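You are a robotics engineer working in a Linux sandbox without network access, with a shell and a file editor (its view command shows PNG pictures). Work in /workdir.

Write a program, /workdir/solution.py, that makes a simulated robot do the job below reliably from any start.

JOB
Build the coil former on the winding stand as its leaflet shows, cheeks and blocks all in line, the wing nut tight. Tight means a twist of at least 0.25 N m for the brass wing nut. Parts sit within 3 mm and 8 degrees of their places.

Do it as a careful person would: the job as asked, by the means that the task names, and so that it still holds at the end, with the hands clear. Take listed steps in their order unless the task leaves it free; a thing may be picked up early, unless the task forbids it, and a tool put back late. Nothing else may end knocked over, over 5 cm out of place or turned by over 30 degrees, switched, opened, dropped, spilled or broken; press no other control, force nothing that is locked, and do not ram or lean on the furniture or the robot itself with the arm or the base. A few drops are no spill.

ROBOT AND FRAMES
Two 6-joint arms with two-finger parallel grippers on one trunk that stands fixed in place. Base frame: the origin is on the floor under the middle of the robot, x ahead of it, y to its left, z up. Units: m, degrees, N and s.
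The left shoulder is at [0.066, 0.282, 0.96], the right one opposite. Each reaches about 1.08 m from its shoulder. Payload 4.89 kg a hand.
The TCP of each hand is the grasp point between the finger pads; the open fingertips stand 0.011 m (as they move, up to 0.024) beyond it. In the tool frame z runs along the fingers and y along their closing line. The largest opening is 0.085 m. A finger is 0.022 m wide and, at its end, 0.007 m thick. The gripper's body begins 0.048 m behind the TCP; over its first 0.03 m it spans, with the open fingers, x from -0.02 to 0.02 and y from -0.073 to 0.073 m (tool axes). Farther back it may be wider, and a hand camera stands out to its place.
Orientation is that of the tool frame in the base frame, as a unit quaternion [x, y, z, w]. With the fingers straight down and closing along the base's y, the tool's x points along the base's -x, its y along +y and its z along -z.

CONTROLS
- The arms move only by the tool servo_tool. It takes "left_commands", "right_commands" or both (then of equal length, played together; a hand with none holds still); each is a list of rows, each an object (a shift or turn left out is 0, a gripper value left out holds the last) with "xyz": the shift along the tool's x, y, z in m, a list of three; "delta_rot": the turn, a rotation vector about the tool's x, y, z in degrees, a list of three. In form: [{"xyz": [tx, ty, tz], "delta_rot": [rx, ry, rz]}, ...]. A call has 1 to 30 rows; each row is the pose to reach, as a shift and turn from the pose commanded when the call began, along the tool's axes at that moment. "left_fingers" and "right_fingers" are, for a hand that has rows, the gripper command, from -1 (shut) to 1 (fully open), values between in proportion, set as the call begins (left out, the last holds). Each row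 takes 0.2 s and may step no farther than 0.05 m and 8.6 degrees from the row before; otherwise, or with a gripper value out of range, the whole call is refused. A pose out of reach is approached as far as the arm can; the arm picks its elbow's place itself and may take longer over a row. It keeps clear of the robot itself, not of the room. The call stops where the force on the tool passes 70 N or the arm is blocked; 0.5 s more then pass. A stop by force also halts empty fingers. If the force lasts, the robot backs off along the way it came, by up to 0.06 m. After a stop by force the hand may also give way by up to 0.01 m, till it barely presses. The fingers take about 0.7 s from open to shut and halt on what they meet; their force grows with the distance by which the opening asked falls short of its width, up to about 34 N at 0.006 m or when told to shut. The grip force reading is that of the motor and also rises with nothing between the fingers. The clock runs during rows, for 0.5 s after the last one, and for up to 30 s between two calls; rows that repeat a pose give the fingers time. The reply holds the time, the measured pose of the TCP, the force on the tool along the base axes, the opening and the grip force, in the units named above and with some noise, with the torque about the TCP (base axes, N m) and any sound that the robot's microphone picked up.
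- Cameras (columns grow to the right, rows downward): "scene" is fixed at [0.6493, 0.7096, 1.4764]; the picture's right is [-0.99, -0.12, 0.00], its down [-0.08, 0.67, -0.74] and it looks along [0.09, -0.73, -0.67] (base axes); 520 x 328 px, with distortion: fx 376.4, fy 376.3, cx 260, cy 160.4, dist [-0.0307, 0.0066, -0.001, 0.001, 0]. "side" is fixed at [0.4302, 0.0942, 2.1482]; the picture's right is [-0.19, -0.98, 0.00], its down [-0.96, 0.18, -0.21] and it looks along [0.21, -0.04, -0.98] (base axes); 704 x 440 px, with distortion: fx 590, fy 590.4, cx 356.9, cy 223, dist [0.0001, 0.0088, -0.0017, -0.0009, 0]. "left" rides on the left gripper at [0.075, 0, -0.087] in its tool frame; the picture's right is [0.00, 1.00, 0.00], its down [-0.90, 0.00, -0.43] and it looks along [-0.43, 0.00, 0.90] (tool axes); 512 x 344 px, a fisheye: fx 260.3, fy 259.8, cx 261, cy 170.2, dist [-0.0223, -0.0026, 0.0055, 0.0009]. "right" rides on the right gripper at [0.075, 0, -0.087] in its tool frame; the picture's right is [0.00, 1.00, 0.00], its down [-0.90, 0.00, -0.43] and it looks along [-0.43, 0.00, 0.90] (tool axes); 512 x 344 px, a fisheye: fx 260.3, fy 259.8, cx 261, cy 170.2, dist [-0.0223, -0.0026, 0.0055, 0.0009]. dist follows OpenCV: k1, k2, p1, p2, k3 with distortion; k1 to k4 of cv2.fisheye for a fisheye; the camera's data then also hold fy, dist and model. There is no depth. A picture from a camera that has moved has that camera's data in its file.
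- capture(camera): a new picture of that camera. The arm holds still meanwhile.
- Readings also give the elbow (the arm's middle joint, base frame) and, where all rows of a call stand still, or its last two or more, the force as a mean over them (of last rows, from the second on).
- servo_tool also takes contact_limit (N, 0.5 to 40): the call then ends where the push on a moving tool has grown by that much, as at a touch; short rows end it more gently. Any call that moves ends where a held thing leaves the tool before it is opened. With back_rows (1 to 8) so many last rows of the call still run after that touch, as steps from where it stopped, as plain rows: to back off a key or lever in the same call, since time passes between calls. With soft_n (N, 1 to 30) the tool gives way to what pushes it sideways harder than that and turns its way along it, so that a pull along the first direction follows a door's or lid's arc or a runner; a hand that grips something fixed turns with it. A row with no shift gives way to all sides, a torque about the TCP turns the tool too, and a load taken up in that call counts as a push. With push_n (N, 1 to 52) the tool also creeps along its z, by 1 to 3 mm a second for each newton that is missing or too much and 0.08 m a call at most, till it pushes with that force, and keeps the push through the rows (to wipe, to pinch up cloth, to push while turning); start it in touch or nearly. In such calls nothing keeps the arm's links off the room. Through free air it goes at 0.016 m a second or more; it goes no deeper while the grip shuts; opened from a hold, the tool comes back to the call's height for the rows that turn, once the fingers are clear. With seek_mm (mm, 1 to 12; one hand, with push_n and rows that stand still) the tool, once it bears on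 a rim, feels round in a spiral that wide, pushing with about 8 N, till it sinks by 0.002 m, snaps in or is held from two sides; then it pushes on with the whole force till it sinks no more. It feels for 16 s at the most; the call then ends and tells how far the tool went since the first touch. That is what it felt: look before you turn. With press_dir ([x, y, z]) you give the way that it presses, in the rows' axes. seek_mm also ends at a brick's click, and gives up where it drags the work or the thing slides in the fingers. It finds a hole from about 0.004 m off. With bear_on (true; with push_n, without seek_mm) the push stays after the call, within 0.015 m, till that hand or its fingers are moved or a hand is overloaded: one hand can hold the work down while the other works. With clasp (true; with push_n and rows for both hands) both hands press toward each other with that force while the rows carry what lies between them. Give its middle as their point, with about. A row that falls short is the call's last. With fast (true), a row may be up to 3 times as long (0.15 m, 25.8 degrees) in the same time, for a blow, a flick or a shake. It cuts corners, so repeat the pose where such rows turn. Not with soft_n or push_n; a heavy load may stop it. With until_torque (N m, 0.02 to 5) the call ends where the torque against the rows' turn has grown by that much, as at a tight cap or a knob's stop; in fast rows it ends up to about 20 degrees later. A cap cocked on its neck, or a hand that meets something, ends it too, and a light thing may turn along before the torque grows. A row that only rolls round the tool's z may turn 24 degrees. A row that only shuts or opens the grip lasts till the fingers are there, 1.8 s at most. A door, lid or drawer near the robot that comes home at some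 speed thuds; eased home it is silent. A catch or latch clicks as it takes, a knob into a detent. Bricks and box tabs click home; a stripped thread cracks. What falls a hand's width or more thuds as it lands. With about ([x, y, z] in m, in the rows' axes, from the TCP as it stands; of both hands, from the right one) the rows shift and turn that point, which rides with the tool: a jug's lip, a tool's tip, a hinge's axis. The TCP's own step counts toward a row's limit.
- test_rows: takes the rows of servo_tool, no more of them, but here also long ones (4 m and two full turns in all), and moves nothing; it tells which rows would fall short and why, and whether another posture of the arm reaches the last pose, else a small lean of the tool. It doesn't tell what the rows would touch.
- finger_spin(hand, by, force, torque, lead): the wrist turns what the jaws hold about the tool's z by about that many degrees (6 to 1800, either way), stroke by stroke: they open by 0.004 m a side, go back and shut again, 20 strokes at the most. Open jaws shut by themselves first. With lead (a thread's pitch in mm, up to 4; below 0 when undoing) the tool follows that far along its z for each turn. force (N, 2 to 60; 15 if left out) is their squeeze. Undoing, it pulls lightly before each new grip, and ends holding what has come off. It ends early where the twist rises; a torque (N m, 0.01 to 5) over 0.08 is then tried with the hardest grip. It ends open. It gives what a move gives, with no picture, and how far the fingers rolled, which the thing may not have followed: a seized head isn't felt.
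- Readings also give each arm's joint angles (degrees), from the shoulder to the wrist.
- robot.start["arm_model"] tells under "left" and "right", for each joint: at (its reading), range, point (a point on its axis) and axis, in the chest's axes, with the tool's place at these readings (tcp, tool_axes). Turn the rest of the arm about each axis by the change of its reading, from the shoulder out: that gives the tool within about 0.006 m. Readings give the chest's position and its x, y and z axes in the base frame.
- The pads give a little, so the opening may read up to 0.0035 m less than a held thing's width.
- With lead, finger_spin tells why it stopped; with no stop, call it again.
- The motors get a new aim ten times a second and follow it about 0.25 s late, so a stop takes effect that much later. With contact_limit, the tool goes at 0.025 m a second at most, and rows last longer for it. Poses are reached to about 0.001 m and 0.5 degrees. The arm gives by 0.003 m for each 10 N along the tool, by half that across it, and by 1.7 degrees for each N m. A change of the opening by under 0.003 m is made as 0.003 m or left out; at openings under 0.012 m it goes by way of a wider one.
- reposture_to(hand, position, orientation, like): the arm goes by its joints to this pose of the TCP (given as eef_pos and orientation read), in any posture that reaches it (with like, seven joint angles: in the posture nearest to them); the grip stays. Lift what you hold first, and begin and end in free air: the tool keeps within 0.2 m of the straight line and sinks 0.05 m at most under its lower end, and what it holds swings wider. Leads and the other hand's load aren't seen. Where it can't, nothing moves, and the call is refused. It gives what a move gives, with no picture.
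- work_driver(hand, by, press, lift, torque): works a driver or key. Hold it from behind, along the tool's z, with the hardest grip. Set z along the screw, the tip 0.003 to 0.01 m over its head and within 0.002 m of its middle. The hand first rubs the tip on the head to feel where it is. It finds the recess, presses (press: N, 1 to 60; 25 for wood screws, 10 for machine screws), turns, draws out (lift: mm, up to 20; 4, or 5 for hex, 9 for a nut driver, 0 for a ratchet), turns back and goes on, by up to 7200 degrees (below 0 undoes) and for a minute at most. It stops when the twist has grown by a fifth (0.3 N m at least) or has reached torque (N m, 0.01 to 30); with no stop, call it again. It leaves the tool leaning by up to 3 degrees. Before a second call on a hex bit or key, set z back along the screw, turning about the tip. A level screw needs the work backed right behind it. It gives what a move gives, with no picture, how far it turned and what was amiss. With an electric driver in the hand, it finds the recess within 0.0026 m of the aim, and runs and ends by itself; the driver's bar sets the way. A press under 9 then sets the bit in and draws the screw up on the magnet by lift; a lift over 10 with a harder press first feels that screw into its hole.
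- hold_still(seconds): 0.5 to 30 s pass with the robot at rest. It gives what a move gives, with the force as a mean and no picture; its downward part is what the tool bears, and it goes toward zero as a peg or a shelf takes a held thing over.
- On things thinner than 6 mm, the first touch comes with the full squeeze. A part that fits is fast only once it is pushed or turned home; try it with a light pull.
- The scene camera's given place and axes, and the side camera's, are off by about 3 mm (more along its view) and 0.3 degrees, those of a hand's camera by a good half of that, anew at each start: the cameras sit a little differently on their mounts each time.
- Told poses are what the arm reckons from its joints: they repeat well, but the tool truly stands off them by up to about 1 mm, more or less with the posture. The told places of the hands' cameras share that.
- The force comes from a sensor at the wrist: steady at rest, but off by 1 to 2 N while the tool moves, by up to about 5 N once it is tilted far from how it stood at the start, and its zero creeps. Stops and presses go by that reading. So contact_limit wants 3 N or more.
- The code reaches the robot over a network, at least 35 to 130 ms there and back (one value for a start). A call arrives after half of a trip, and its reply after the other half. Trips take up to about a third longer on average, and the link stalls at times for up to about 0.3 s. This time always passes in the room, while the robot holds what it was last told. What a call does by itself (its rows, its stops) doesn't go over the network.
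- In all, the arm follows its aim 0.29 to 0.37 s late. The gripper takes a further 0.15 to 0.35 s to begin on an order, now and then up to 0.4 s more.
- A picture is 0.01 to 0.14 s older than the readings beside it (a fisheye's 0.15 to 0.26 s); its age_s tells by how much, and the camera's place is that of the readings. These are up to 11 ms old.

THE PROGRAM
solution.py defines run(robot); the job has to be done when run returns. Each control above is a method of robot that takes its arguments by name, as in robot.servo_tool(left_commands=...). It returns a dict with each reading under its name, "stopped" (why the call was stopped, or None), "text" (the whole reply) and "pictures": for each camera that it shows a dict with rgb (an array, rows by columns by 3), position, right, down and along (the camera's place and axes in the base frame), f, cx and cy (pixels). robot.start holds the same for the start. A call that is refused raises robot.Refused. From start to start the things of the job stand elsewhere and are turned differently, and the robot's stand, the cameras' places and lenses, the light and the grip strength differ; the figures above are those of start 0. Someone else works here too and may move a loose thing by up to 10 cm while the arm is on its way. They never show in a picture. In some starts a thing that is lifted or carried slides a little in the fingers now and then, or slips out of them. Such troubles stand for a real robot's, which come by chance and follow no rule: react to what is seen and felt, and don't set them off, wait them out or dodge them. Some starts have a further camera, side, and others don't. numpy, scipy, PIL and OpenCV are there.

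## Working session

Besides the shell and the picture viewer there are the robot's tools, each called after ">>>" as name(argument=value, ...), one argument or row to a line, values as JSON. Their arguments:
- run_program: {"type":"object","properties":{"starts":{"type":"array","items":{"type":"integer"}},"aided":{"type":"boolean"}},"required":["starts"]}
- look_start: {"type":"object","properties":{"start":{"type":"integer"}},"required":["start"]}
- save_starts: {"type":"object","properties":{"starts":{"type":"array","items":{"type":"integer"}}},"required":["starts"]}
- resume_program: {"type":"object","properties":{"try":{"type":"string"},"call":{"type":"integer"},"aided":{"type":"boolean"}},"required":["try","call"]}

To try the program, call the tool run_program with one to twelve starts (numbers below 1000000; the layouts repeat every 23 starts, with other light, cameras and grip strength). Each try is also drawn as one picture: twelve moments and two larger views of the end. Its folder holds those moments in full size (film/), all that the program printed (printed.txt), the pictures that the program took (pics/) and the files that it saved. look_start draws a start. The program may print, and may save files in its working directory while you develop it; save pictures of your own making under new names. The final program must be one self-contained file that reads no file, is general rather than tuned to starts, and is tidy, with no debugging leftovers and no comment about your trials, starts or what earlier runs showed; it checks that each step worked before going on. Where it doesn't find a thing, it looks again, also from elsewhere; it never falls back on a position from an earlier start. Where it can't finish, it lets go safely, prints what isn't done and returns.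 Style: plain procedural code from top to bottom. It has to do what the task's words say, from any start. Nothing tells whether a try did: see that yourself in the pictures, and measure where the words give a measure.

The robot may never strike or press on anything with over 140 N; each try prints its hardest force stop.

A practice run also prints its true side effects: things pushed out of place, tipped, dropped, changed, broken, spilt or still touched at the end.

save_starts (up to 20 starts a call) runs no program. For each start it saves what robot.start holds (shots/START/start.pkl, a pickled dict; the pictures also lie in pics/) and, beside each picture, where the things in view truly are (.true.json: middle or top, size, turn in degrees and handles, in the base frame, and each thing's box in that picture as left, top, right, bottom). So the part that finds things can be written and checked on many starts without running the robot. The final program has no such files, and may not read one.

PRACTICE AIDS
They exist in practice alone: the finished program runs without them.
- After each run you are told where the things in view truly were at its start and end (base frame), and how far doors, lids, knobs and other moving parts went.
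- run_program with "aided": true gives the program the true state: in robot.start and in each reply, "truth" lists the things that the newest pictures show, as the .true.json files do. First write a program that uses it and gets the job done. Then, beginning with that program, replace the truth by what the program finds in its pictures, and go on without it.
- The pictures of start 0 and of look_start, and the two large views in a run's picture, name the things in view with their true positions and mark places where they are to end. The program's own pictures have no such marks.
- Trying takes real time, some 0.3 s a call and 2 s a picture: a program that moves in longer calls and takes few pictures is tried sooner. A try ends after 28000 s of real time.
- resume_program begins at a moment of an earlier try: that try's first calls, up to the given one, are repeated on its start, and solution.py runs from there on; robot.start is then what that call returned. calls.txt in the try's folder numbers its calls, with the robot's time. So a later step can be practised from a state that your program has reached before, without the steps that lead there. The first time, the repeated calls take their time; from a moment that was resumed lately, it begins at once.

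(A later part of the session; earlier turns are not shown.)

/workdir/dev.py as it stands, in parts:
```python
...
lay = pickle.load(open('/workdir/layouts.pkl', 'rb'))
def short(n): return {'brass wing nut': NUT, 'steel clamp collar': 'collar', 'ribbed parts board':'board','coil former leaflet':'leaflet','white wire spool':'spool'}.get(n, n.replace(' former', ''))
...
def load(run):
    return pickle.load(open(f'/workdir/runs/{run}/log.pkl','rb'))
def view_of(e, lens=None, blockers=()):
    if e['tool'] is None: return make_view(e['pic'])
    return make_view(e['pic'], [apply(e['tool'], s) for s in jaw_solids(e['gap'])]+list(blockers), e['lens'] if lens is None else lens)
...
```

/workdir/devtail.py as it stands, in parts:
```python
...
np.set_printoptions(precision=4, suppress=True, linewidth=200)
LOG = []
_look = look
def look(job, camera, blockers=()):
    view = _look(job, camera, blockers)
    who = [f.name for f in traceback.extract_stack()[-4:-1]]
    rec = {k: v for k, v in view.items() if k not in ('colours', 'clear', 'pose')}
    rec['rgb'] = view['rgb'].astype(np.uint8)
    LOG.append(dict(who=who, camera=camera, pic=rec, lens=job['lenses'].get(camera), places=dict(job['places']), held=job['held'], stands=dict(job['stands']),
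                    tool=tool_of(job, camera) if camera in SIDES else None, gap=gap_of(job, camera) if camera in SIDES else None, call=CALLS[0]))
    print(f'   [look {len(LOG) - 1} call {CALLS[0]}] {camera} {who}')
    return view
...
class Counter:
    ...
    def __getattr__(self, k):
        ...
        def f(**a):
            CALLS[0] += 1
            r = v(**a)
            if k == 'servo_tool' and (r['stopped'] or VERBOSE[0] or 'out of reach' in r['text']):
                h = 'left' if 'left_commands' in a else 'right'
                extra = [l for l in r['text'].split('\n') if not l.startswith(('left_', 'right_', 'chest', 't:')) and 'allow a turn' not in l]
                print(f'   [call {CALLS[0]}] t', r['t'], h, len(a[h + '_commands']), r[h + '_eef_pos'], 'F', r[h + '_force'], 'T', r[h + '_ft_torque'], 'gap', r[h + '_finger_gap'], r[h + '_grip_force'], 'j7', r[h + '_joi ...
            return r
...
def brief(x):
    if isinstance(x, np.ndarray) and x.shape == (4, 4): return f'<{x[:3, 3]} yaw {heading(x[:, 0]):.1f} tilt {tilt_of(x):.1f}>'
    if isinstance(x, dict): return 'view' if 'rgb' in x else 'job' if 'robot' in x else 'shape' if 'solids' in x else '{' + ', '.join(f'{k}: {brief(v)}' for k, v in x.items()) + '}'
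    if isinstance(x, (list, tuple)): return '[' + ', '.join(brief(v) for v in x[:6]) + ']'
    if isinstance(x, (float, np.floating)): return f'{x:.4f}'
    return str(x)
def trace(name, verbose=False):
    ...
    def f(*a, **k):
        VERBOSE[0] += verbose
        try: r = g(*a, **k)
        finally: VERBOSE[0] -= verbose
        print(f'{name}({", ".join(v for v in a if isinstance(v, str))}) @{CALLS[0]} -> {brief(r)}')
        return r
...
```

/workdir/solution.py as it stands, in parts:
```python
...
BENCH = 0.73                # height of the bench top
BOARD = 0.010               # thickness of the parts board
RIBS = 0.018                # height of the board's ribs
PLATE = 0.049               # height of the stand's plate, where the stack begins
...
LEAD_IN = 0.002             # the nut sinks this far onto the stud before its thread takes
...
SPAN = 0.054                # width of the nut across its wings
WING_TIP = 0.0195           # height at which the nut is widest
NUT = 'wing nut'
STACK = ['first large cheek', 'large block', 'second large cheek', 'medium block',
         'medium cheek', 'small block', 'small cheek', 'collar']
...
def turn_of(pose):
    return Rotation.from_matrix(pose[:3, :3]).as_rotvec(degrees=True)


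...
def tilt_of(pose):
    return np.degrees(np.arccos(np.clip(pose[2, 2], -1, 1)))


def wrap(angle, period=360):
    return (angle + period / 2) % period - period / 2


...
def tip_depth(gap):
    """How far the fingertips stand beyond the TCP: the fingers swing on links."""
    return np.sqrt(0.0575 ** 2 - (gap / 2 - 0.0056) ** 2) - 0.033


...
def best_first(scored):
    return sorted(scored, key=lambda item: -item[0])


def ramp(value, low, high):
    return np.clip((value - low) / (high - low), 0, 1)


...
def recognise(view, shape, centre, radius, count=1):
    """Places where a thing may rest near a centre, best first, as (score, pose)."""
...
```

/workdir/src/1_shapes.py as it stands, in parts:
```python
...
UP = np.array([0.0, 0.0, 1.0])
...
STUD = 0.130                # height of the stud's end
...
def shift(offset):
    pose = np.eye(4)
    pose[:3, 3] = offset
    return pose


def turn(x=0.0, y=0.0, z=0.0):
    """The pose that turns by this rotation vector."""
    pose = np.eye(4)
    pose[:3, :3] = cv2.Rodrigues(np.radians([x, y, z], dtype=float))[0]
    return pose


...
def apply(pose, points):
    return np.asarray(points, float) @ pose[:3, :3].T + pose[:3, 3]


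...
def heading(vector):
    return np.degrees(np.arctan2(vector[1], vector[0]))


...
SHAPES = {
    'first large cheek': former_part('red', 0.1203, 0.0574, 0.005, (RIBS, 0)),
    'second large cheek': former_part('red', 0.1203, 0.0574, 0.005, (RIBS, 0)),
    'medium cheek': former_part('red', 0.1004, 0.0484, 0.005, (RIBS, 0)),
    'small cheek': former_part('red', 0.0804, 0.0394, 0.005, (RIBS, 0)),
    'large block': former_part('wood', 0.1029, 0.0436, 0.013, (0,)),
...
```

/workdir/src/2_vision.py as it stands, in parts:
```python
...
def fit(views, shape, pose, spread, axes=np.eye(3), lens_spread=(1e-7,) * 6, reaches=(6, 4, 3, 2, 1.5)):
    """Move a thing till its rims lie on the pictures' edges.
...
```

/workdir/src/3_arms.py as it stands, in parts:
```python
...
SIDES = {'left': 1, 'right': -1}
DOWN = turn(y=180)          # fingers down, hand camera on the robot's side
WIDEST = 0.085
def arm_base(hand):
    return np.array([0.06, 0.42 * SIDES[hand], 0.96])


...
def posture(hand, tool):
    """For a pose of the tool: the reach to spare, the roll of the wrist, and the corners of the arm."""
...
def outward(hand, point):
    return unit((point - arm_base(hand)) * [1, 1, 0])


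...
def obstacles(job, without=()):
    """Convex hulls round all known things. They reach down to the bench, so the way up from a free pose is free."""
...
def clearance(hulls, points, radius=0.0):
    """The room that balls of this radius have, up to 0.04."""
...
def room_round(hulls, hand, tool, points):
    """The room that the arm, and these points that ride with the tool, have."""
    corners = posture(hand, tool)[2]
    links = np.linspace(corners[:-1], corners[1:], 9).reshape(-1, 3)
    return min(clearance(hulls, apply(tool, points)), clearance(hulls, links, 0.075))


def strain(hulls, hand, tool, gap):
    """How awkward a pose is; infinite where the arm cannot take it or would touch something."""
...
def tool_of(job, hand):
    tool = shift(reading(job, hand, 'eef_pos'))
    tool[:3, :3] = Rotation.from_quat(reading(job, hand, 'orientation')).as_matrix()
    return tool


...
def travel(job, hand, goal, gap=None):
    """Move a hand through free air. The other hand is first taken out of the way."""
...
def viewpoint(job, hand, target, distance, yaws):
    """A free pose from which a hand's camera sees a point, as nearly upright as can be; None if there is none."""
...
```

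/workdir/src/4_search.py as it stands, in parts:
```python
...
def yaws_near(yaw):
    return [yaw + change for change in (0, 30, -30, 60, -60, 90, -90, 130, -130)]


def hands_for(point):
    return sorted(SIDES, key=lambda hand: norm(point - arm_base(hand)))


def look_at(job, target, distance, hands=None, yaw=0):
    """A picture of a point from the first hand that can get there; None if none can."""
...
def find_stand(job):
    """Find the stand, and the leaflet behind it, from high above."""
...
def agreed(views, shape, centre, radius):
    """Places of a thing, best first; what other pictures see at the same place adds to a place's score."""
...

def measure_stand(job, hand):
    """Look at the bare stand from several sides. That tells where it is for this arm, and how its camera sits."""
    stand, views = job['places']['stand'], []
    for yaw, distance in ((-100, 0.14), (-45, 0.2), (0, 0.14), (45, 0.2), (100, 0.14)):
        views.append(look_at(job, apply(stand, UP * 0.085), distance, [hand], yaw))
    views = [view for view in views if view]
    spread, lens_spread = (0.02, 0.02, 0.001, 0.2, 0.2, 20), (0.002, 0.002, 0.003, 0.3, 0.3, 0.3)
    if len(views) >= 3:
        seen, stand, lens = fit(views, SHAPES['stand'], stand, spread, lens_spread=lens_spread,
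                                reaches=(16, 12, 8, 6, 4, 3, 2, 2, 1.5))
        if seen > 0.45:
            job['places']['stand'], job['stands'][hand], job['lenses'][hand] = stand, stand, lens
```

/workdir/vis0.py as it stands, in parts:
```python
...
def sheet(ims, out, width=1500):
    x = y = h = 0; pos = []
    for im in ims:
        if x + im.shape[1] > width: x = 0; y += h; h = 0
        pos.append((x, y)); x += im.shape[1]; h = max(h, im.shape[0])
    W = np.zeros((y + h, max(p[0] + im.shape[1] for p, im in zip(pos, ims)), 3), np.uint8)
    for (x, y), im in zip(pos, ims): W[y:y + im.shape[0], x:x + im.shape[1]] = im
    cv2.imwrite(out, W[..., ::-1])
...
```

View /workdir/v/a.png

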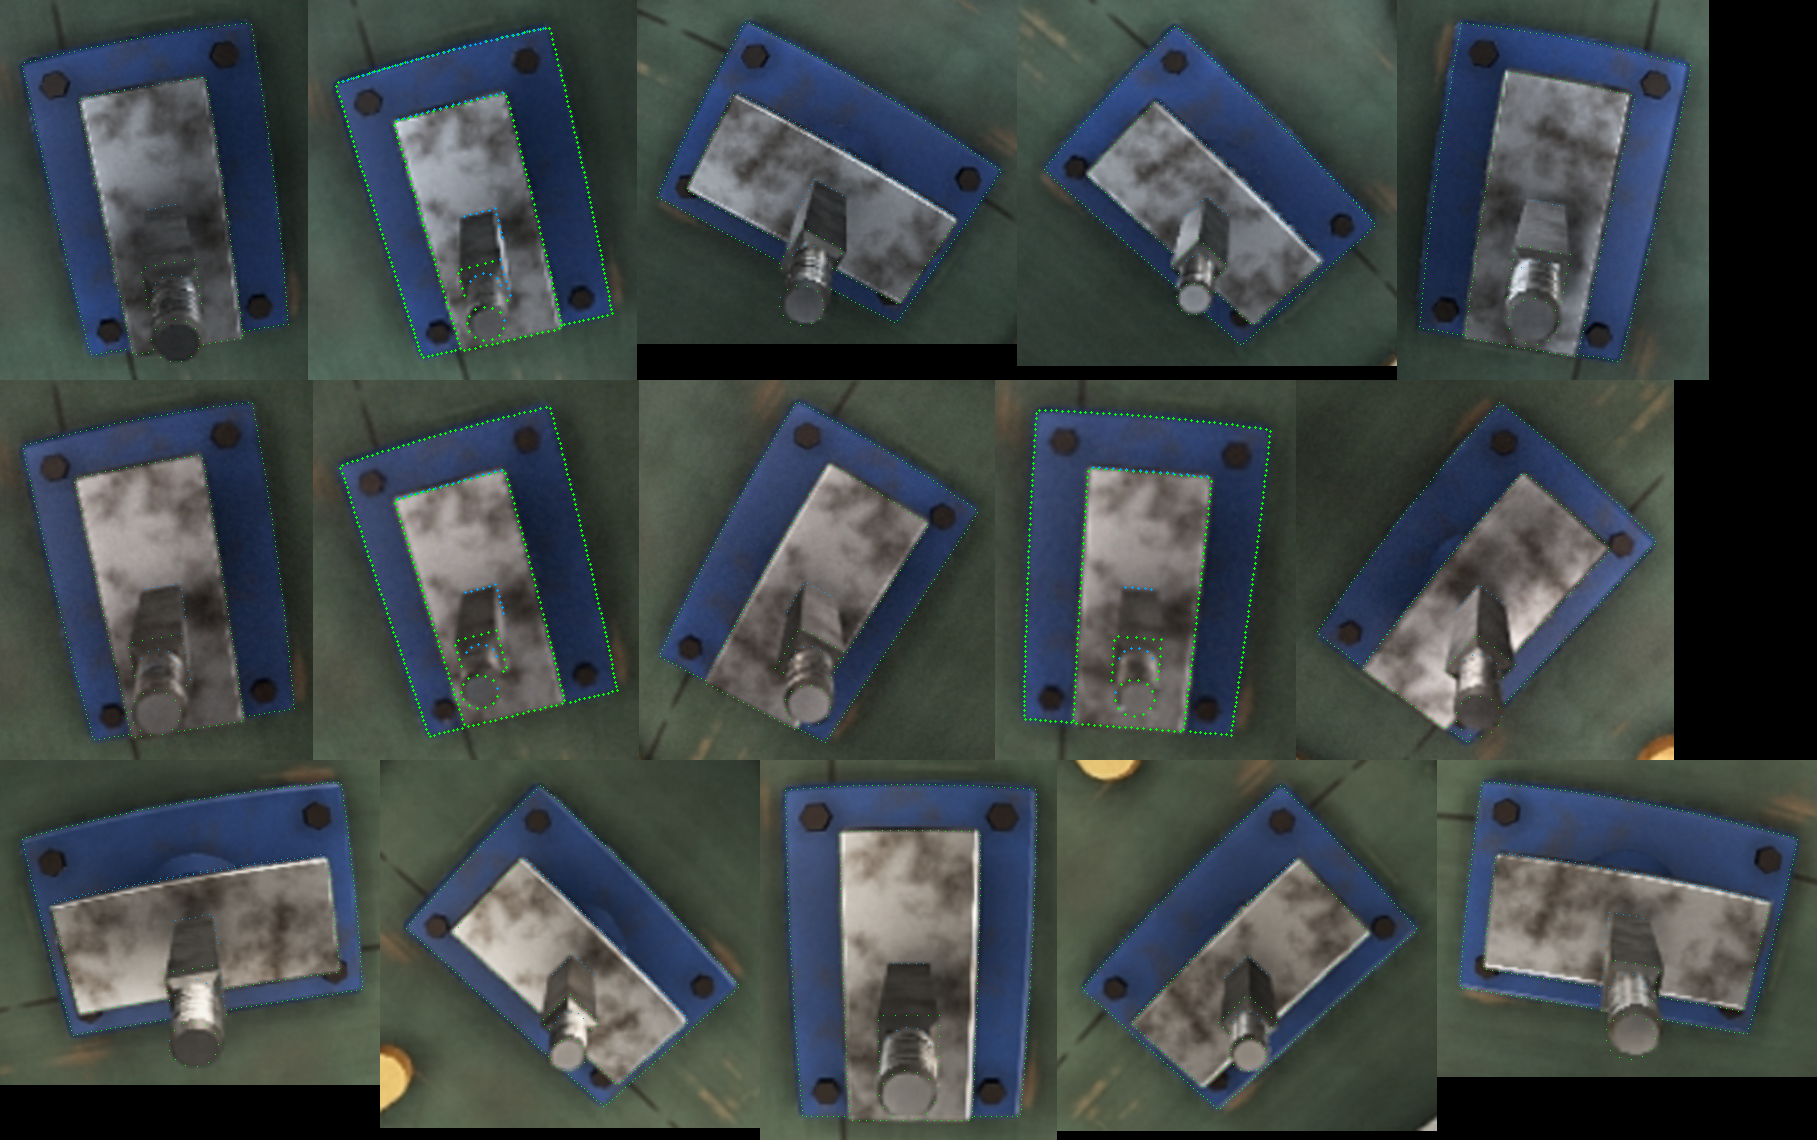

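```bash
cd /workdir && python3 - <<'E'
s=open('src/4_search.py').read()
i=s.index('def measure_stand')
s=s[:i]+'''def measure_stand(job, hand):
    """Look at the bare stand from several sides, mostly with the stud's end between the open fingers.

    That tells where the stand is for this arm, and how the camera sits on its mount.
    """
    stand, hulls = job['places']['stand'], obstacles(job)
    end = apply(stand, UP * STUD)
    tools = [shift(end + UP * 0.012) @ turn(z=heading(stand[:, 0]) + yaw) @ turn(y=tilt) @ DOWN
             for yaw, tilt in itertools.product((0, 90, 180, 270), (-28, 28))]
    tools = sorted(tools, key=lambda tool: -posture(hand, tool)[0])
    tools = [tool for tool in tools if strain(hulls, hand, tool, WIDEST) < 1][:4]
    tools += [viewpoint(job, hand, end, 0.12, yaws_near(yaw)) for yaw in (-90, 90)]
    views = []
    for tool in sorted((tool for tool in tools if tool is not None), key=lambda tool: posture(hand, tool)[1]):
        travel(job, hand, tool, WIDEST)
        views.append(look(job, hand))
    if len(views) >= 3:
        seen, stand, lens = fit(views, SHAPES['stand'], stand, (0.02, 0.02, 0.0002, 0.02, 0.02, 20),
                                lens_spread=(0.001, 0.001, 0.002, 0.15, 0.15, 0.15),
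                                reaches=(16, 12, 8, 6, 4, 3, 2, 2, 1.5))
        if seen > 0.45:
            job['places']['stand'], job['stands'][hand], job['lenses'][hand] = stand, stand, lens


'''
open('src/4_search.py','w').write(s)
E
cat >> dev.py <<'E'
def truth_of(s):
    out={}
    for t in lay[s%23][2]:
        n=short(t['name'])
        if n=='large cheek': n='second large cheek' if 'first large cheek' in out else 'first large cheek'
        out[n]=np.array(t['centre'])
    st=lay[s%23]; R=turn(z=round(st[1]/90)*90-90)
    for n,p in {'blue carton':(.73,-.47),'red carton':(.88,-.5),'spool':(1.15,-.28)}.items(): out[n]=st[0]+apply(R,[p[0]-.85,p[1]-.01,0])
    out['board']=np.mean([v for k,v in out.items() if 'cheek' in k],axis=0)
    return out
E
cat > t_survey.py <<'E'
exec(open('dev.py').read())
for run in sys.argv[1:]:
    run=os.path.basename(run); L=load(run); tr=truth_of(int(run.split('start')[1]))
    vs=[view_of(e) for e in L[-3:]]; st=L[-1]['places']['stand']; line=''; t=time.time()
    for n in SHAPES:
        if n in('stand','leaflet','second large cheek'): continue
        c=agreed(vs,SHAPES[n],st[:3,3],.55)
        T=[tr[n]]+([tr['second large cheek']] if 'large cheek' in n else [])
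        ok=[min(norm((p[:3,3]-q)[:2]) for q in T)<.02 for s,p in c]
        line+=f" {''.join(w[0] for w in n.split())}:"+'+'.join(f'{s:.2f}' for (s,p),o in zip(c,ok) if o)+'/'+f"{max([s for (s,p),o in zip(c,ok) if not o]+[0]):.2f}"
    print(run,line,round(time.time()-t))
E
python3 t_survey.py runs/009_*; cat > t.py <<'E'
exec(open('dev.py').read())
sheet([e['pic']['rgb'] for r in('009_start0','009_start3') for e in load(r)[1:3]+load(r)[-3:]],'v/a.png',1600)
E
python3 t.py
```

```text
009_start0  flc:1.70+0.93/0.79 mc:1.33/0.95 sc:1.75/0.86 lb:1.64/0.82 mb:1.50/0.79 sb:1.01/0.26 c:1.09/0.22 wn:1.25+0.18/0.64 b:1.20/0.38 s:0.93/0.41 bc:0.99/0.64 rc:1.28/0.88 12
009_start15  flc:1.73+1.67/1.21 mc:1.71/1.01 sc:1.81/0.87 lb:1.51/0.41 mb:1.15/0.41 sb:0.51/0.47 c:1.58/0.23 wn:1.12+0.20/0.62 b:1.07/0.32 s:0.75/0.34 bc:0.98/0.64 rc:1.26/0.41 12
009_start3  flc:1.64+1.24/0.76 mc:1.26/0.73 sc:1.29/1.00 lb:1.48/0.61 mb:1.31/0.59 sb:1.14/0.34 c:0.83/0.21 wn:1.15+0.47/0.47 b:0.76/0.19 s:/0.97 bc:/1.43 rc:/1.31 12
```

View /workdir/v/a.png

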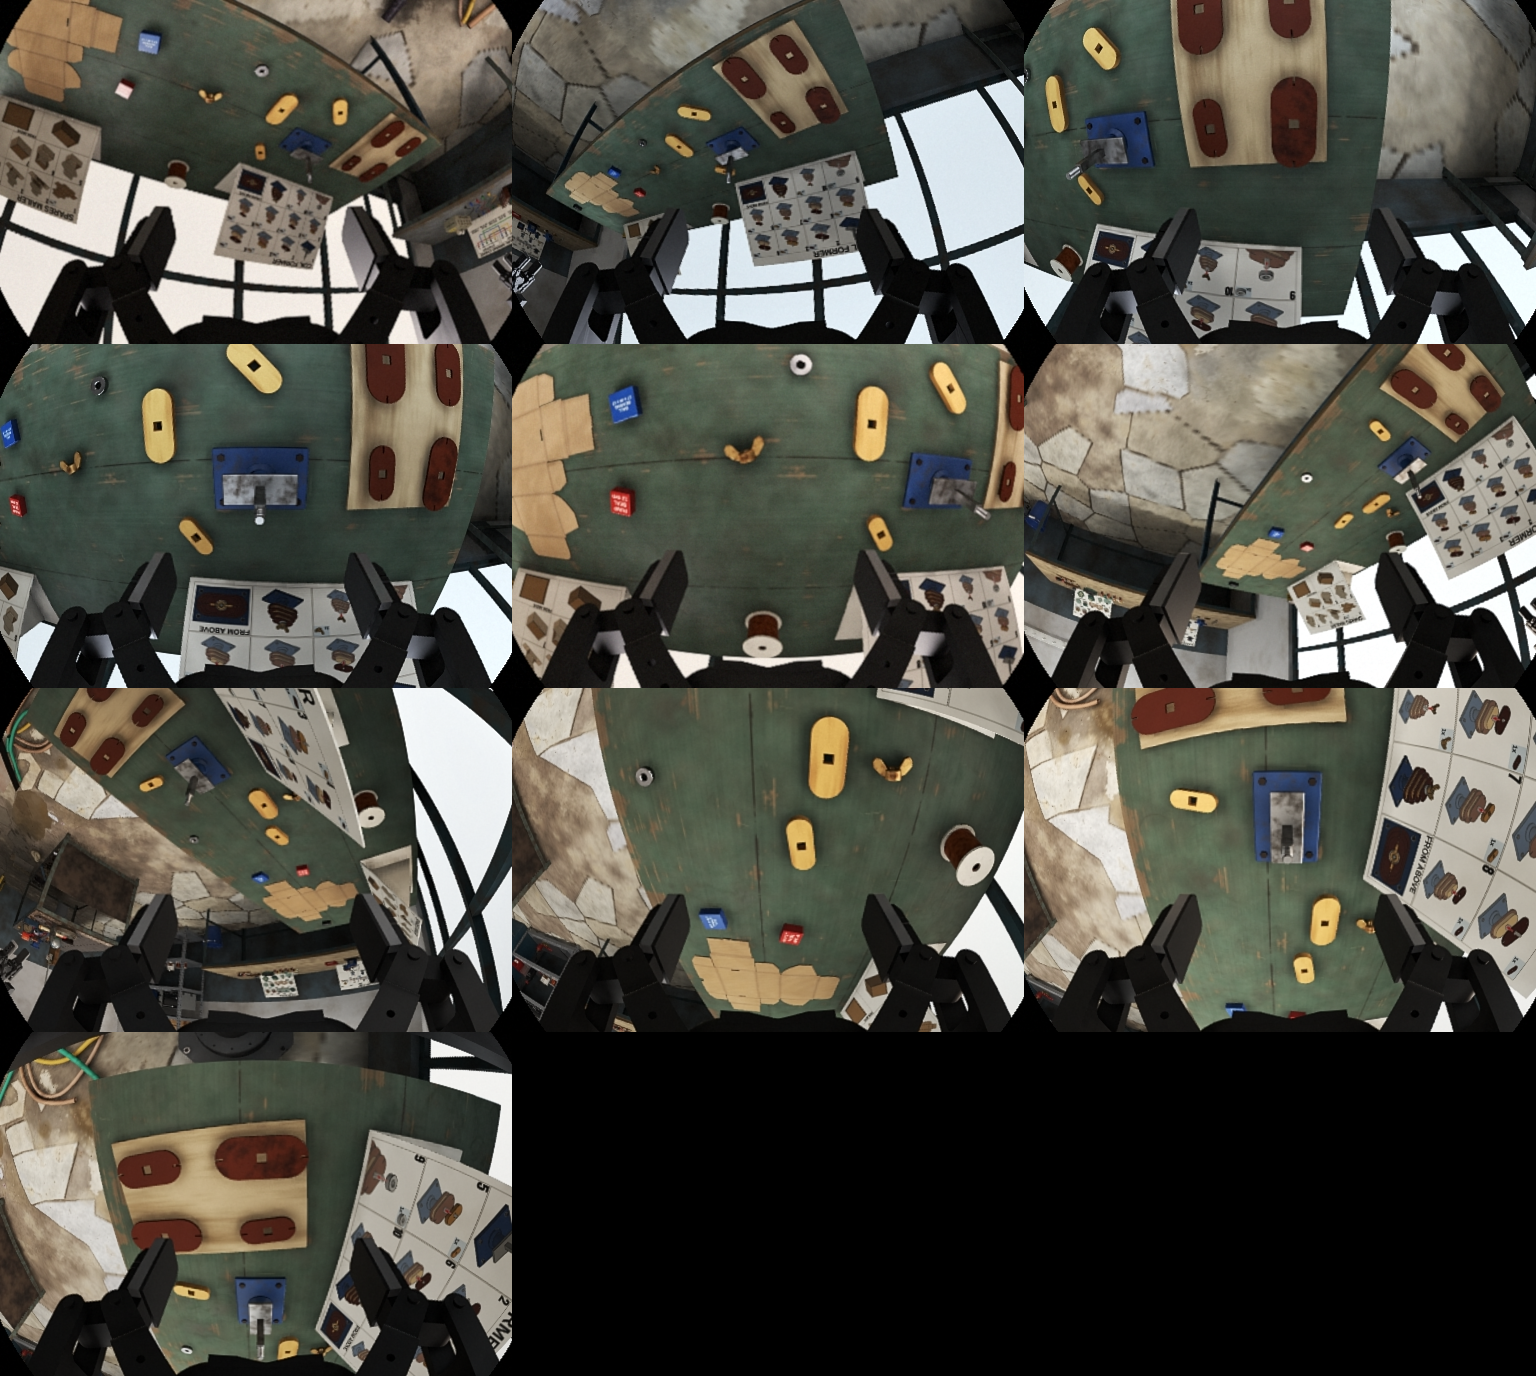

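```bash
cd /workdir && cat >> src/4_search.py <<'E'
def is_taken(job, name, pose):
    """Whether another thing is known to lie at this place."""
    return name != 'board' and any(norm((pose - place)[:2, 3]) < 0.012 + SHAPES[thing]['size'][1] / 2
                                   for thing, place in job['places'].items() if thing not in (name, 'board', 'leaflet'))


def assign(job, views, names, centre, radius, least):
    """Give each of these things its best place in the pictures that no other thing has."""
    found = [(score, name, pose) for name in names for score, pose in agreed(views, SHAPES[name], centre, radius)]
    for score, name, pose in best_first(found):
        if score > least and name not in job['places'] and not is_taken(job, name, pose):
            job['places'][name] = pose


def survey(job):
    """Find all loose things afresh, from more and more places while a part is missing."""
    stand = job['places']['stand']
    names = [name for name in SHAPES if name not in ['stand', 'leaflet'] + job['mounted']]
    views = []
    for spots in (((0.27, 0), (0, 0), (-0.27, 0)), ((-0.2, 0.14), (-0.2, -0.14), (0.2, -0.14), (0.2, 0.14))):
        targets = sorted((apply(stand, [x, y, 0]) for x, y in spots), key=lambda target: target[1])
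        views += filter(None, [look_at(job, target, 0.4) for target in targets])
        job['places'] = {name: pose for name, pose in job['places'].items() if name not in names}
        assign(job, views, names, stand[:3, 3], 0.58, 0.5)
        if all(name in job['places'] for name in STACK + [NUT]):
            return


def recheck(job, view, name, radius):
    """Find a thing again in a close picture, near its known place."""
    shape = SHAPES[name]
    for score, pose in recognise(view, shape, job['places'][name][:3, 3], radius, 1 if radius < 0.05 else 3):
        if score > 0.55 and not is_taken(job, name, pose):
            job['places'][name] = pose
            return True
    return False


def relocate(job, name):
    """Look for a part that is not where it was: first round that place, then all over the bench."""
    for distance, yaw in ((0.26, 0), (0.2, 70)) if name in job['places'] else ():
        view = look_at(job, job['places'][name][:3, 3] * [1, 1, 0] + UP * BENCH, distance, yaw=yaw)
        if view and recheck(job, view, name, 0.14):
            return
    survey(job)
    if name not in job['places']:
        raise RuntimeError(f'the {name} is nowhere to be seen')


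E
cat > src/5_plan.py <<'E'
# ---------------------------------------------------------------- choosing a grip

def grip_width(name):
    return SPAN if name == NUT else SHAPES[name]['size'][1]


def corners_of(name, pose):
    return apply(pose, np.vstack([solid.reshape(-1, 3) for solid in SHAPES[name]['solids']]))


def grips(name, pose):
    """Ways to take a part across its width, or the nut by its wing tips, as (cost, tool pose).

    The hand leans about the closing line; a negative lean puts its camera over the part.
    """
    length, _, height = SHAPES[name]['size']
    foot = corners_of(name, pose)[:, 2].min()
    middle, yaws, offsets, best_lean = apply(pose, UP * height / 2), (0, 180), (0, 0.14, -0.14, 0.26, -0.26), -25
    if name == NUT:
        middle, yaws, offsets, best_lean, height = apply(pose, UP * WING_TIP), (90, 270), (0,), 40, 0.005
    elif name == 'collar':
        yaws, offsets = range(0, 360, 30), (0,)
    overhangs = 'cheek' in name and foot > BENCH + RIBS - 0.002
    floor = max(foot + (-0.004 if overhangs else 0.0015), middle[2] - 0.01)
    pad = np.array(list(itertools.product(np.linspace(-0.011, 0.011, 23), [0], np.linspace(0, -0.03, 31))))
    pad += UP * tip_depth(grip_width(name))
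    for yaw, lean, offset in itertools.product(yaws, (-55, -40, -25, -12, 0, 12, 25, 40), offsets):
        points = apply(turn(y=-lean) @ DOWN, pad)
        rise = floor - middle[2] - points[:, 2].min()
        touching = points[abs(points[:, 2] + rise) <= height / 2]
        place = shift([offset * length - touching[:, 0].mean(), 0, rise])
        tool = shift(middle) @ turn(z=heading(pose[:, 0]) + yaw) @ place @ turn(y=-lean) @ DOWN
        cost = abs(abs(lean) - abs(best_lean)) / 30 + 0.6 * (lean * best_lean < 0) + 6 * abs(offset)
        yield cost + 3 * ramp(len(touching), 60, 10), tool


def seat_of(job, hand, name):
    """Where a part belongs, as this arm sees the stand. The nut's is where its thread begins."""
    below = sum(SHAPES[part]['size'][2] for part in (STACK + [NUT])[:(STACK + [NUT]).index(name)])
    return job['stands'][hand] @ shift(UP * (STUD - LEAD_IN if name == NUT else PLATE + below))


def seats(job, hand, name):
    """The ways a part may sit on the stand, as (cost, pose)."""
    if hand not in job['stands']:
        return []
    return [(0, seat_of(job, hand, name) @ turn(z=yaw)) for yaw in range(0, 360, 20 if name in ('collar', NUT) else 180)]


def free_spots(job, name):
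    """Roomy points of the bench within easy reach, best first. They lie between places where things have lain."""
    hulls = obstacles(job, [name])
    spots = []
    for one, two in itertools.combinations(job['bench'], 2):
        spot = (one + two) / 2
        far = min(norm((spot - arm_base(hand))[:2]) for hand in job['stands'])
        spots.append((clearance(hulls, spot[None], 0.06) - 0.4 * max(0, far - 0.72)
                      - 0.05 * norm(spot - job['places'][name][:3, 3]), spot))
    return [spot for _, spot in best_first(spots)]


def stopovers(job, hand, name):
    """Places to lay a part down for a better grip, as (cost, pose): its length, or the wings, toward the arm."""
    rest = turn(z=-90) @ SHAPES[NUT]['rests'][0] if name == NUT else np.eye(4)
    return [(4 + rank / 5 + abs(wrap(yaw, SHAPES[name]['period'])) / 45,
             shift(spot) @ turn(z=heading(outward(hand, spot)) + yaw) @ rest)
            for rank, spot in enumerate(free_spots(job, name)[:3]) for yaw in range(0, 360, 30)]


def over_stud(job, pose):
    """The same pose just above the stud's end, where it lies on the stand; else a little above its place."""
    stand = job['places']['stand']
    on_stand = norm((pose - stand)[:2, 3]) < 0.01
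    return shift(UP * (stand[2, 3] + STUD + 0.008 - pose[2, 3] if on_stand else 0.03)) @ pose


def best_goal(job, hulls, hand, name, held, goals, limit=np.inf):
    """The least awkward of these places for a held part, as (cost, pose); the pose is None if none will do."""
    best = limit, None
    for cost, goal in sorted(goals, key=lambda item: item[0]):
        tool = goal @ inv(held)
        lean = 180 - tilt_of(tool)
        cost += 2 * ramp(lean, 50, 80) + abs(posture(hand, tool)[1]) / 1000
        if lean < 80 and cost < best[0]:
            cost += strain([], hand, over_stud(job, goal) @ inv(held), 0)
            cost += strain(hulls, hand, tool, grip_width(name) + 0.014) if cost < best[0] else 0
            if cost < best[0]:
                best = cost, goal
    return best


def best_grip(job, name):
    """The best way to take a part to its seat, or else to a better place: (hand, tool pose, opening), or None."""
    pose = job['places'][name]
    hulls = obstacles(job, [name])
    round_it = obstacles(job, [name, 'board']) if corners_of(name, pose)[:, 2].min() > BENCH + BOARD / 2 else hulls
    least, best = np.inf, None
    for hand in hands_for(pose[:3, 3]):
        goals = seats(job, hand, name) + stopovers(job, hand, name)
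        for cost, tool in sorted(grips(name, pose), key=lambda item: item[0]):
            cost += 0.3 * (norm(turn_of(inv(tool) @ tool_of(job, hand))) > 10)
            if cost < least:
                extra, gap = min((strain(round_it, hand, tool, grip_width(name) + slack) + tight, grip_width(name) + slack)
                                 for slack, tight in ((0.018, 0), (0.008, 0.5)))
                if cost + extra < least:
                    onward, goal = best_goal(job, hulls, hand, name, inv(tool) @ pose, goals, least - cost - extra)
                    if goal is not None:
                        least, best = cost + extra + onward, (hand, tool, gap)
    return best


E
python3 - <<'E'
s=open('/workdir/src/3_arms.py').read()
s=s.replace("""    return min(clearance(hulls, apply(tool, points)), clearance(hulls, links, 0.075))
""","""    lowest = min(links[:, 2].min() - 0.07, apply(tool, points[points[:, 2] < -0.04])[:, 2].min())
    return min(clearance(hulls, apply(tool, points)), clearance(hulls, links, 0.07), lowest - BENCH)
""")
open('/workdir/src/3_arms.py','w').write(s)
E
cat > e5.py <<'E'
def run(robot):
    job = {'robot': robot, 'readings': dict(robot.start), 'places': {}, 'stands': {}, 'held': None, 'working': None, 'mounted': [],
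           'lenses': {hand: np.eye(4) for hand in SIDES}}
    find_stand(job)
    for hand in SIDES:
        measure_stand(job, hand)
        print(hand, brief(job['stands'].get(hand)), job['lenses'][hand][:3, 3], turn_of(job['lenses'][hand]))
    survey(job)
    print('missing', [n for n in SHAPES if n not in job['places']])
    pickle.dump({k: v for k, v in job.items() if k not in ('robot', 'readings')} | {'readings': {k: v for k, v in job['readings'].items() if k != 'pictures'}}, open('job.pkl', 'wb'))
TRACE = []; TRACE_V = []
E
python3 - <<'E'
s=open('/workdir/devtail.py').read()
s=s.replace("LOG = []\n","LOG = []\nTXT = open('trace.txt', 'w')\ndef say(*a): print(*a, file=TXT, flush=True)\n")
s=s.replace("print(f'   [look","say(f'   [look").replace("print(f'   [call","say(f'   [call").replace("print(f'{name}(","say(f'{name}(")
open('/workdir/devtail.py','w').write(s)
E
cat src/[0-9]*.py e5.py devtail.py > solution.py; python3 -c "import solution"; rm -f trace.txt
```

```text
(no output)
```

>>> run_program(
  starts=[4,6,8,20],
  aided=true,
)

```text
start 4: the program ran to its end; ended at 66 s after 40 calls; force stops 0; side effects: none; picture: runs/010_start4/film.png
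truly, at the start (base frame, m): large former cheek middle [0.932, 0.208, 0.75], turned -4.0 degrees; large former block middle [0.685, -0.245, 0.736], turned -117.0 degrees; large former cheek middle [0.769, 0.103, 0.75], turned -2.0 degrees; medium former block middle [0.966, -0.275, 0.736], turned -87.0 degrees; medium former cheek middle [0.773, 0.213, 0.75], turned 0.0 degrees; small former block middle [0.771, -0.06, 0.736], turned 3.0 degrees; small former cheek middle [0.929, 0.098, 0.75], turned 2.0 degrees; steel clamp collar middle [0.918, -0.039, 0.735], turned 17.0 degrees; brass wing nut middle [0.644, -0.44, 0.742], turned 55.0 degrees
truly, at the end (base frame, m): large former cheek middle [0.932, 0.208, 0.75], turned -4.0 degrees; large former block middle [0.685, -0.245, 0.736], turned -117.0 degrees; large former cheek middle [0.769, 0.103, 0.75], turned -2.0 degrees; medium former block middle [0.966, -0.275, 0.736], turned -87.0 degrees; medium former cheek middle [0.773, 0.213, 0.75], turned 0.0 degrees; small former block middle [0.771, -0.06, 0.736], turned 3.0 degrees; small former cheek middle [0.929, 0.098, 0.75], turned 2.0 degrees; steel clamp collar middle [0.918, -0.039, 0.735], turned 17.0 degrees; brass wing nut middle [0.644, -0.44, 0.742], turned 55.0 degrees; ribbed parts board middle [0.851, 0.156, 0.739], turned -92.0 degrees; coil former leaflet middle [1.136, -0.045, 0.863], turned -89.0 degrees
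truly, parts that move: brown spares mailer left inner wall turns from 90 (shut) to 0 (open) degrees: -0 at the start, -0 to -0 on the way, -0 at the end
left <[ 0.8486 -0.0897  0.7304] yaw 90.0 tilt 0.0> [ 0.0009 -0.0015  0.0015] [-0.3391  0.3467 -0.0256]
right <[ 0.8492 -0.0893  0.7311] yaw 90.2 tilt 0.0> [-0.0019  0.0007  0.0017] [-0.3596 -0.3472  0.1292]
missing []
calls 40 looks 19 real 72 cpu 17

start 6: the program ran to its end; ended at 67 s after 40 calls; force stops 0; side effects: none; picture: runs/010_start6/film.png
truly, at the start (base frame, m): large former cheek middle [0.864, 0.328, 0.75], turned 22.0 degrees; large former block middle [0.771, -0.363, 0.736], turned 10.0 degrees; large former cheek middle [0.761, 0.163, 0.75], turned 24.0 degrees; medium former block middle [0.777, 0.013, 0.736], turned -89.0 degrees; medium former cheek middle [0.717, 0.264, 0.75], turned 26.0 degrees; small former block middle [0.946, -0.083, 0.736], turned -131.0 degrees; small former cheek middle [0.908, 0.227, 0.75], turned 28.0 degrees; steel clamp collar middle [0.711, -0.167, 0.735], turned 29.0 degrees; brass wing nut middle [0.658, -0.258, 0.742], turned 39.0 degrees
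truly, at the end (base frame, m): large former cheek middle [0.864, 0.328, 0.75], turned 22.0 degrees; large former block middle [0.771, -0.363, 0.736], turned 10.0 degrees; large former cheek middle [0.761, 0.163, 0.75], turned 24.0 degrees; medium former block middle [0.777, 0.013, 0.736], turned -89.0 degrees; medium former cheek middle [0.717, 0.264, 0.75], turned 26.0 degrees; small former block middle [0.946, -0.083, 0.736], turned -131.0 degrees; small former cheek middle [0.908, 0.227, 0.75], turned 28.0 degrees; steel clamp collar middle [0.711, -0.167, 0.735], turned 29.0 degrees; brass wing nut middle [0.658, -0.258, 0.742], turned 39.0 degrees; ribbed parts board middle [0.812, 0.245, 0.739], turned -66.0 degrees; coil former leaflet middle [1.139, 0.056, 0.863], turned -95.0 degrees
truly, parts that move: brown spares mailer left inner wall turns from 90 (shut) to 0 (open) degrees: -0 at the start, -0 to -0 on the way, -0 at the end
left <[0.8499 0.0096 0.7305] yaw 89.9 tilt 0.0> [ 0.001  -0.0013  0.0016] [ 0.0519  0.2082 -0.1146]
right <[0.8507 0.0099 0.731 ] yaw 90.0 tilt 0.0> [-0.0002  0.0008  0.0038] [-0.4735  0.1916 -0.066 ]
missing []
calls 40 looks 19 real 73 cpu 17

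start 8: the program ran to its end; ended at 68 s after 40 calls; force stops 0; side effects: none; picture: runs/010_start8/film.png
truly, at the start (base frame, m): large former cheek middle [0.838, 0.215, 0.75], turned 11.0 degrees; large former block middle [0.811, -0.257, 0.736], turned -27.0 degrees; large former cheek middle [0.706, 0.072, 0.75], turned 13.0 degrees; medium former block middle [0.662, -0.038, 0.736], turned -176.0 degrees; medium former cheek middle [0.682, 0.18, 0.75], turned 15.0 degrees; small former block middle [0.853, -0.157, 0.736], turned -1.0 degrees; small former cheek middle [0.862, 0.108, 0.75], turned 17.0 degrees; steel clamp collar middle [1.049, -0.316, 0.735], turned 25.0 degrees; brass wing nut middle [0.651, -0.125, 0.742], turned -49.0 degrees; ribbed parts board middle [0.772, 0.144, 0.739], turned -77.0 degrees
truly, at the end (base frame, m): large former cheek middle [0.838, 0.215, 0.75], turned 11.0 degrees; large former block middle [0.811, -0.257, 0.736], turned -27.0 degrees; large former cheek middle [0.706, 0.072, 0.75], turned 13.0 degrees; medium former block middle [0.662, -0.038, 0.736], turned -176.0 degrees; medium former cheek middle [0.682, 0.18, 0.75], turned 15.0 degrees; small former block middle [0.853, -0.157, 0.736], turned -1.0 degrees; small former cheek middle [0.862, 0.108, 0.75], turned 17.0 degrees; steel clamp collar middle [1.049, -0.316, 0.735], turned 25.0 degrees; brass wing nut middle [0.651, -0.125, 0.742], turned -49.0 degrees; ribbed parts board middle [0.772, 0.144, 0.739], turned -77.0 degrees; coil former leaflet middle [1.103, -0.032, 0.863], turned -77.0 degrees
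truly, parts that move: brown spares mailer left inner wall turns from 90 (shut) to 0 (open) degrees: -0 at the start, -0 to -0 on the way, -0 at the end
left <[ 0.851  -0.0393  0.7305] yaw 90.1 tilt 0.1> [-0.0003 -0.0001 -0.0025] [-0.1824  0.0638 -0.1102]
right <[ 0.851  -0.0395  0.7306] yaw 90.2 tilt 0.2> [ 0.     -0.0009  0.0005] [-0.1127  0.0134 -0.0034]
missing []
calls 40 looks 19 real 74 cpu 17

start 20: the program ran to its end; ended at 64 s after 40 calls; force stops 0; side effects: none; picture: runs/010_start20/film.png
truly, at the start (base frame, m): large former cheek middle [0.38, 0.139, 0.75], turned 72.0 degrees; large former block middle [0.621, -0.087, 0.736], turned -162.0 degrees; large former cheek middle [0.441, -0.046, 0.75], turned 74.0 degrees; medium former block middle [0.772, 0.176, 0.736], turned 90.0 degrees; medium former cheek middle [0.335, -0.015, 0.75], turned 76.0 degrees; small former block middle [0.733, -0.068, 0.736], turned 28.0 degrees; small former cheek middle [0.485, 0.108, 0.75], turned 78.0 degrees; steel clamp collar middle [0.768, 0.047, 0.735], turned -113.0 degrees; brass wing nut middle [0.926, 0.036, 0.742], turned 135.0 degrees; coil former leaflet middle [0.586, 0.37, 0.863], turned 6.0 degrees; ribbed parts board middle [0.41, 0.047, 0.739], turned -16.0 degrees
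truly, at the end (base frame, m): large former cheek middle [0.38, 0.139, 0.75], turned 72.0 degrees; large former block middle [0.621, -0.087, 0.736], turned -162.0 degrees; large former cheek middle [0.441, -0.046, 0.75], turned 74.0 degrees; medium former block middle [0.772, 0.176, 0.736], turned 90.0 degrees; medium former cheek middle [0.335, -0.015, 0.75], turned 76.0 degrees; small former block middle [0.733, -0.068, 0.736], turned 28.0 degrees; small former cheek middle [0.485, 0.108, 0.75], turned 78.0 degrees; steel clamp collar middle [0.768, 0.047, 0.735], turned -113.0 degrees; brass wing nut middle [0.926, 0.036, 0.742], turned 135.0 degrees; coil former leaflet middle [0.586, 0.37, 0.863], turned 6.0 degrees; white wire spool middle [0.93, 0.4, 0.763], turned 0.0 degrees; red seal carton middle [1.15, 0.13, 0.74], turned -12.0 degrees; blue bearing carton middle [1.12, -0.02, 0.738], turned 8.0 degrees
left <[0.6408 0.1006 0.7304] yaw -180.0 tilt 0.1> [ 0.002   0.0004 -0.0039] [0.0134 0.1    0.0802]
right <[0.6405 0.1012 0.7303] yaw -179.5 tilt 0.1> [-0.0011  0.0008  0.0022] [-0.0285 -0.01   -0.3502]
missing []
calls 40 looks 19 real 74 cpu 17
```

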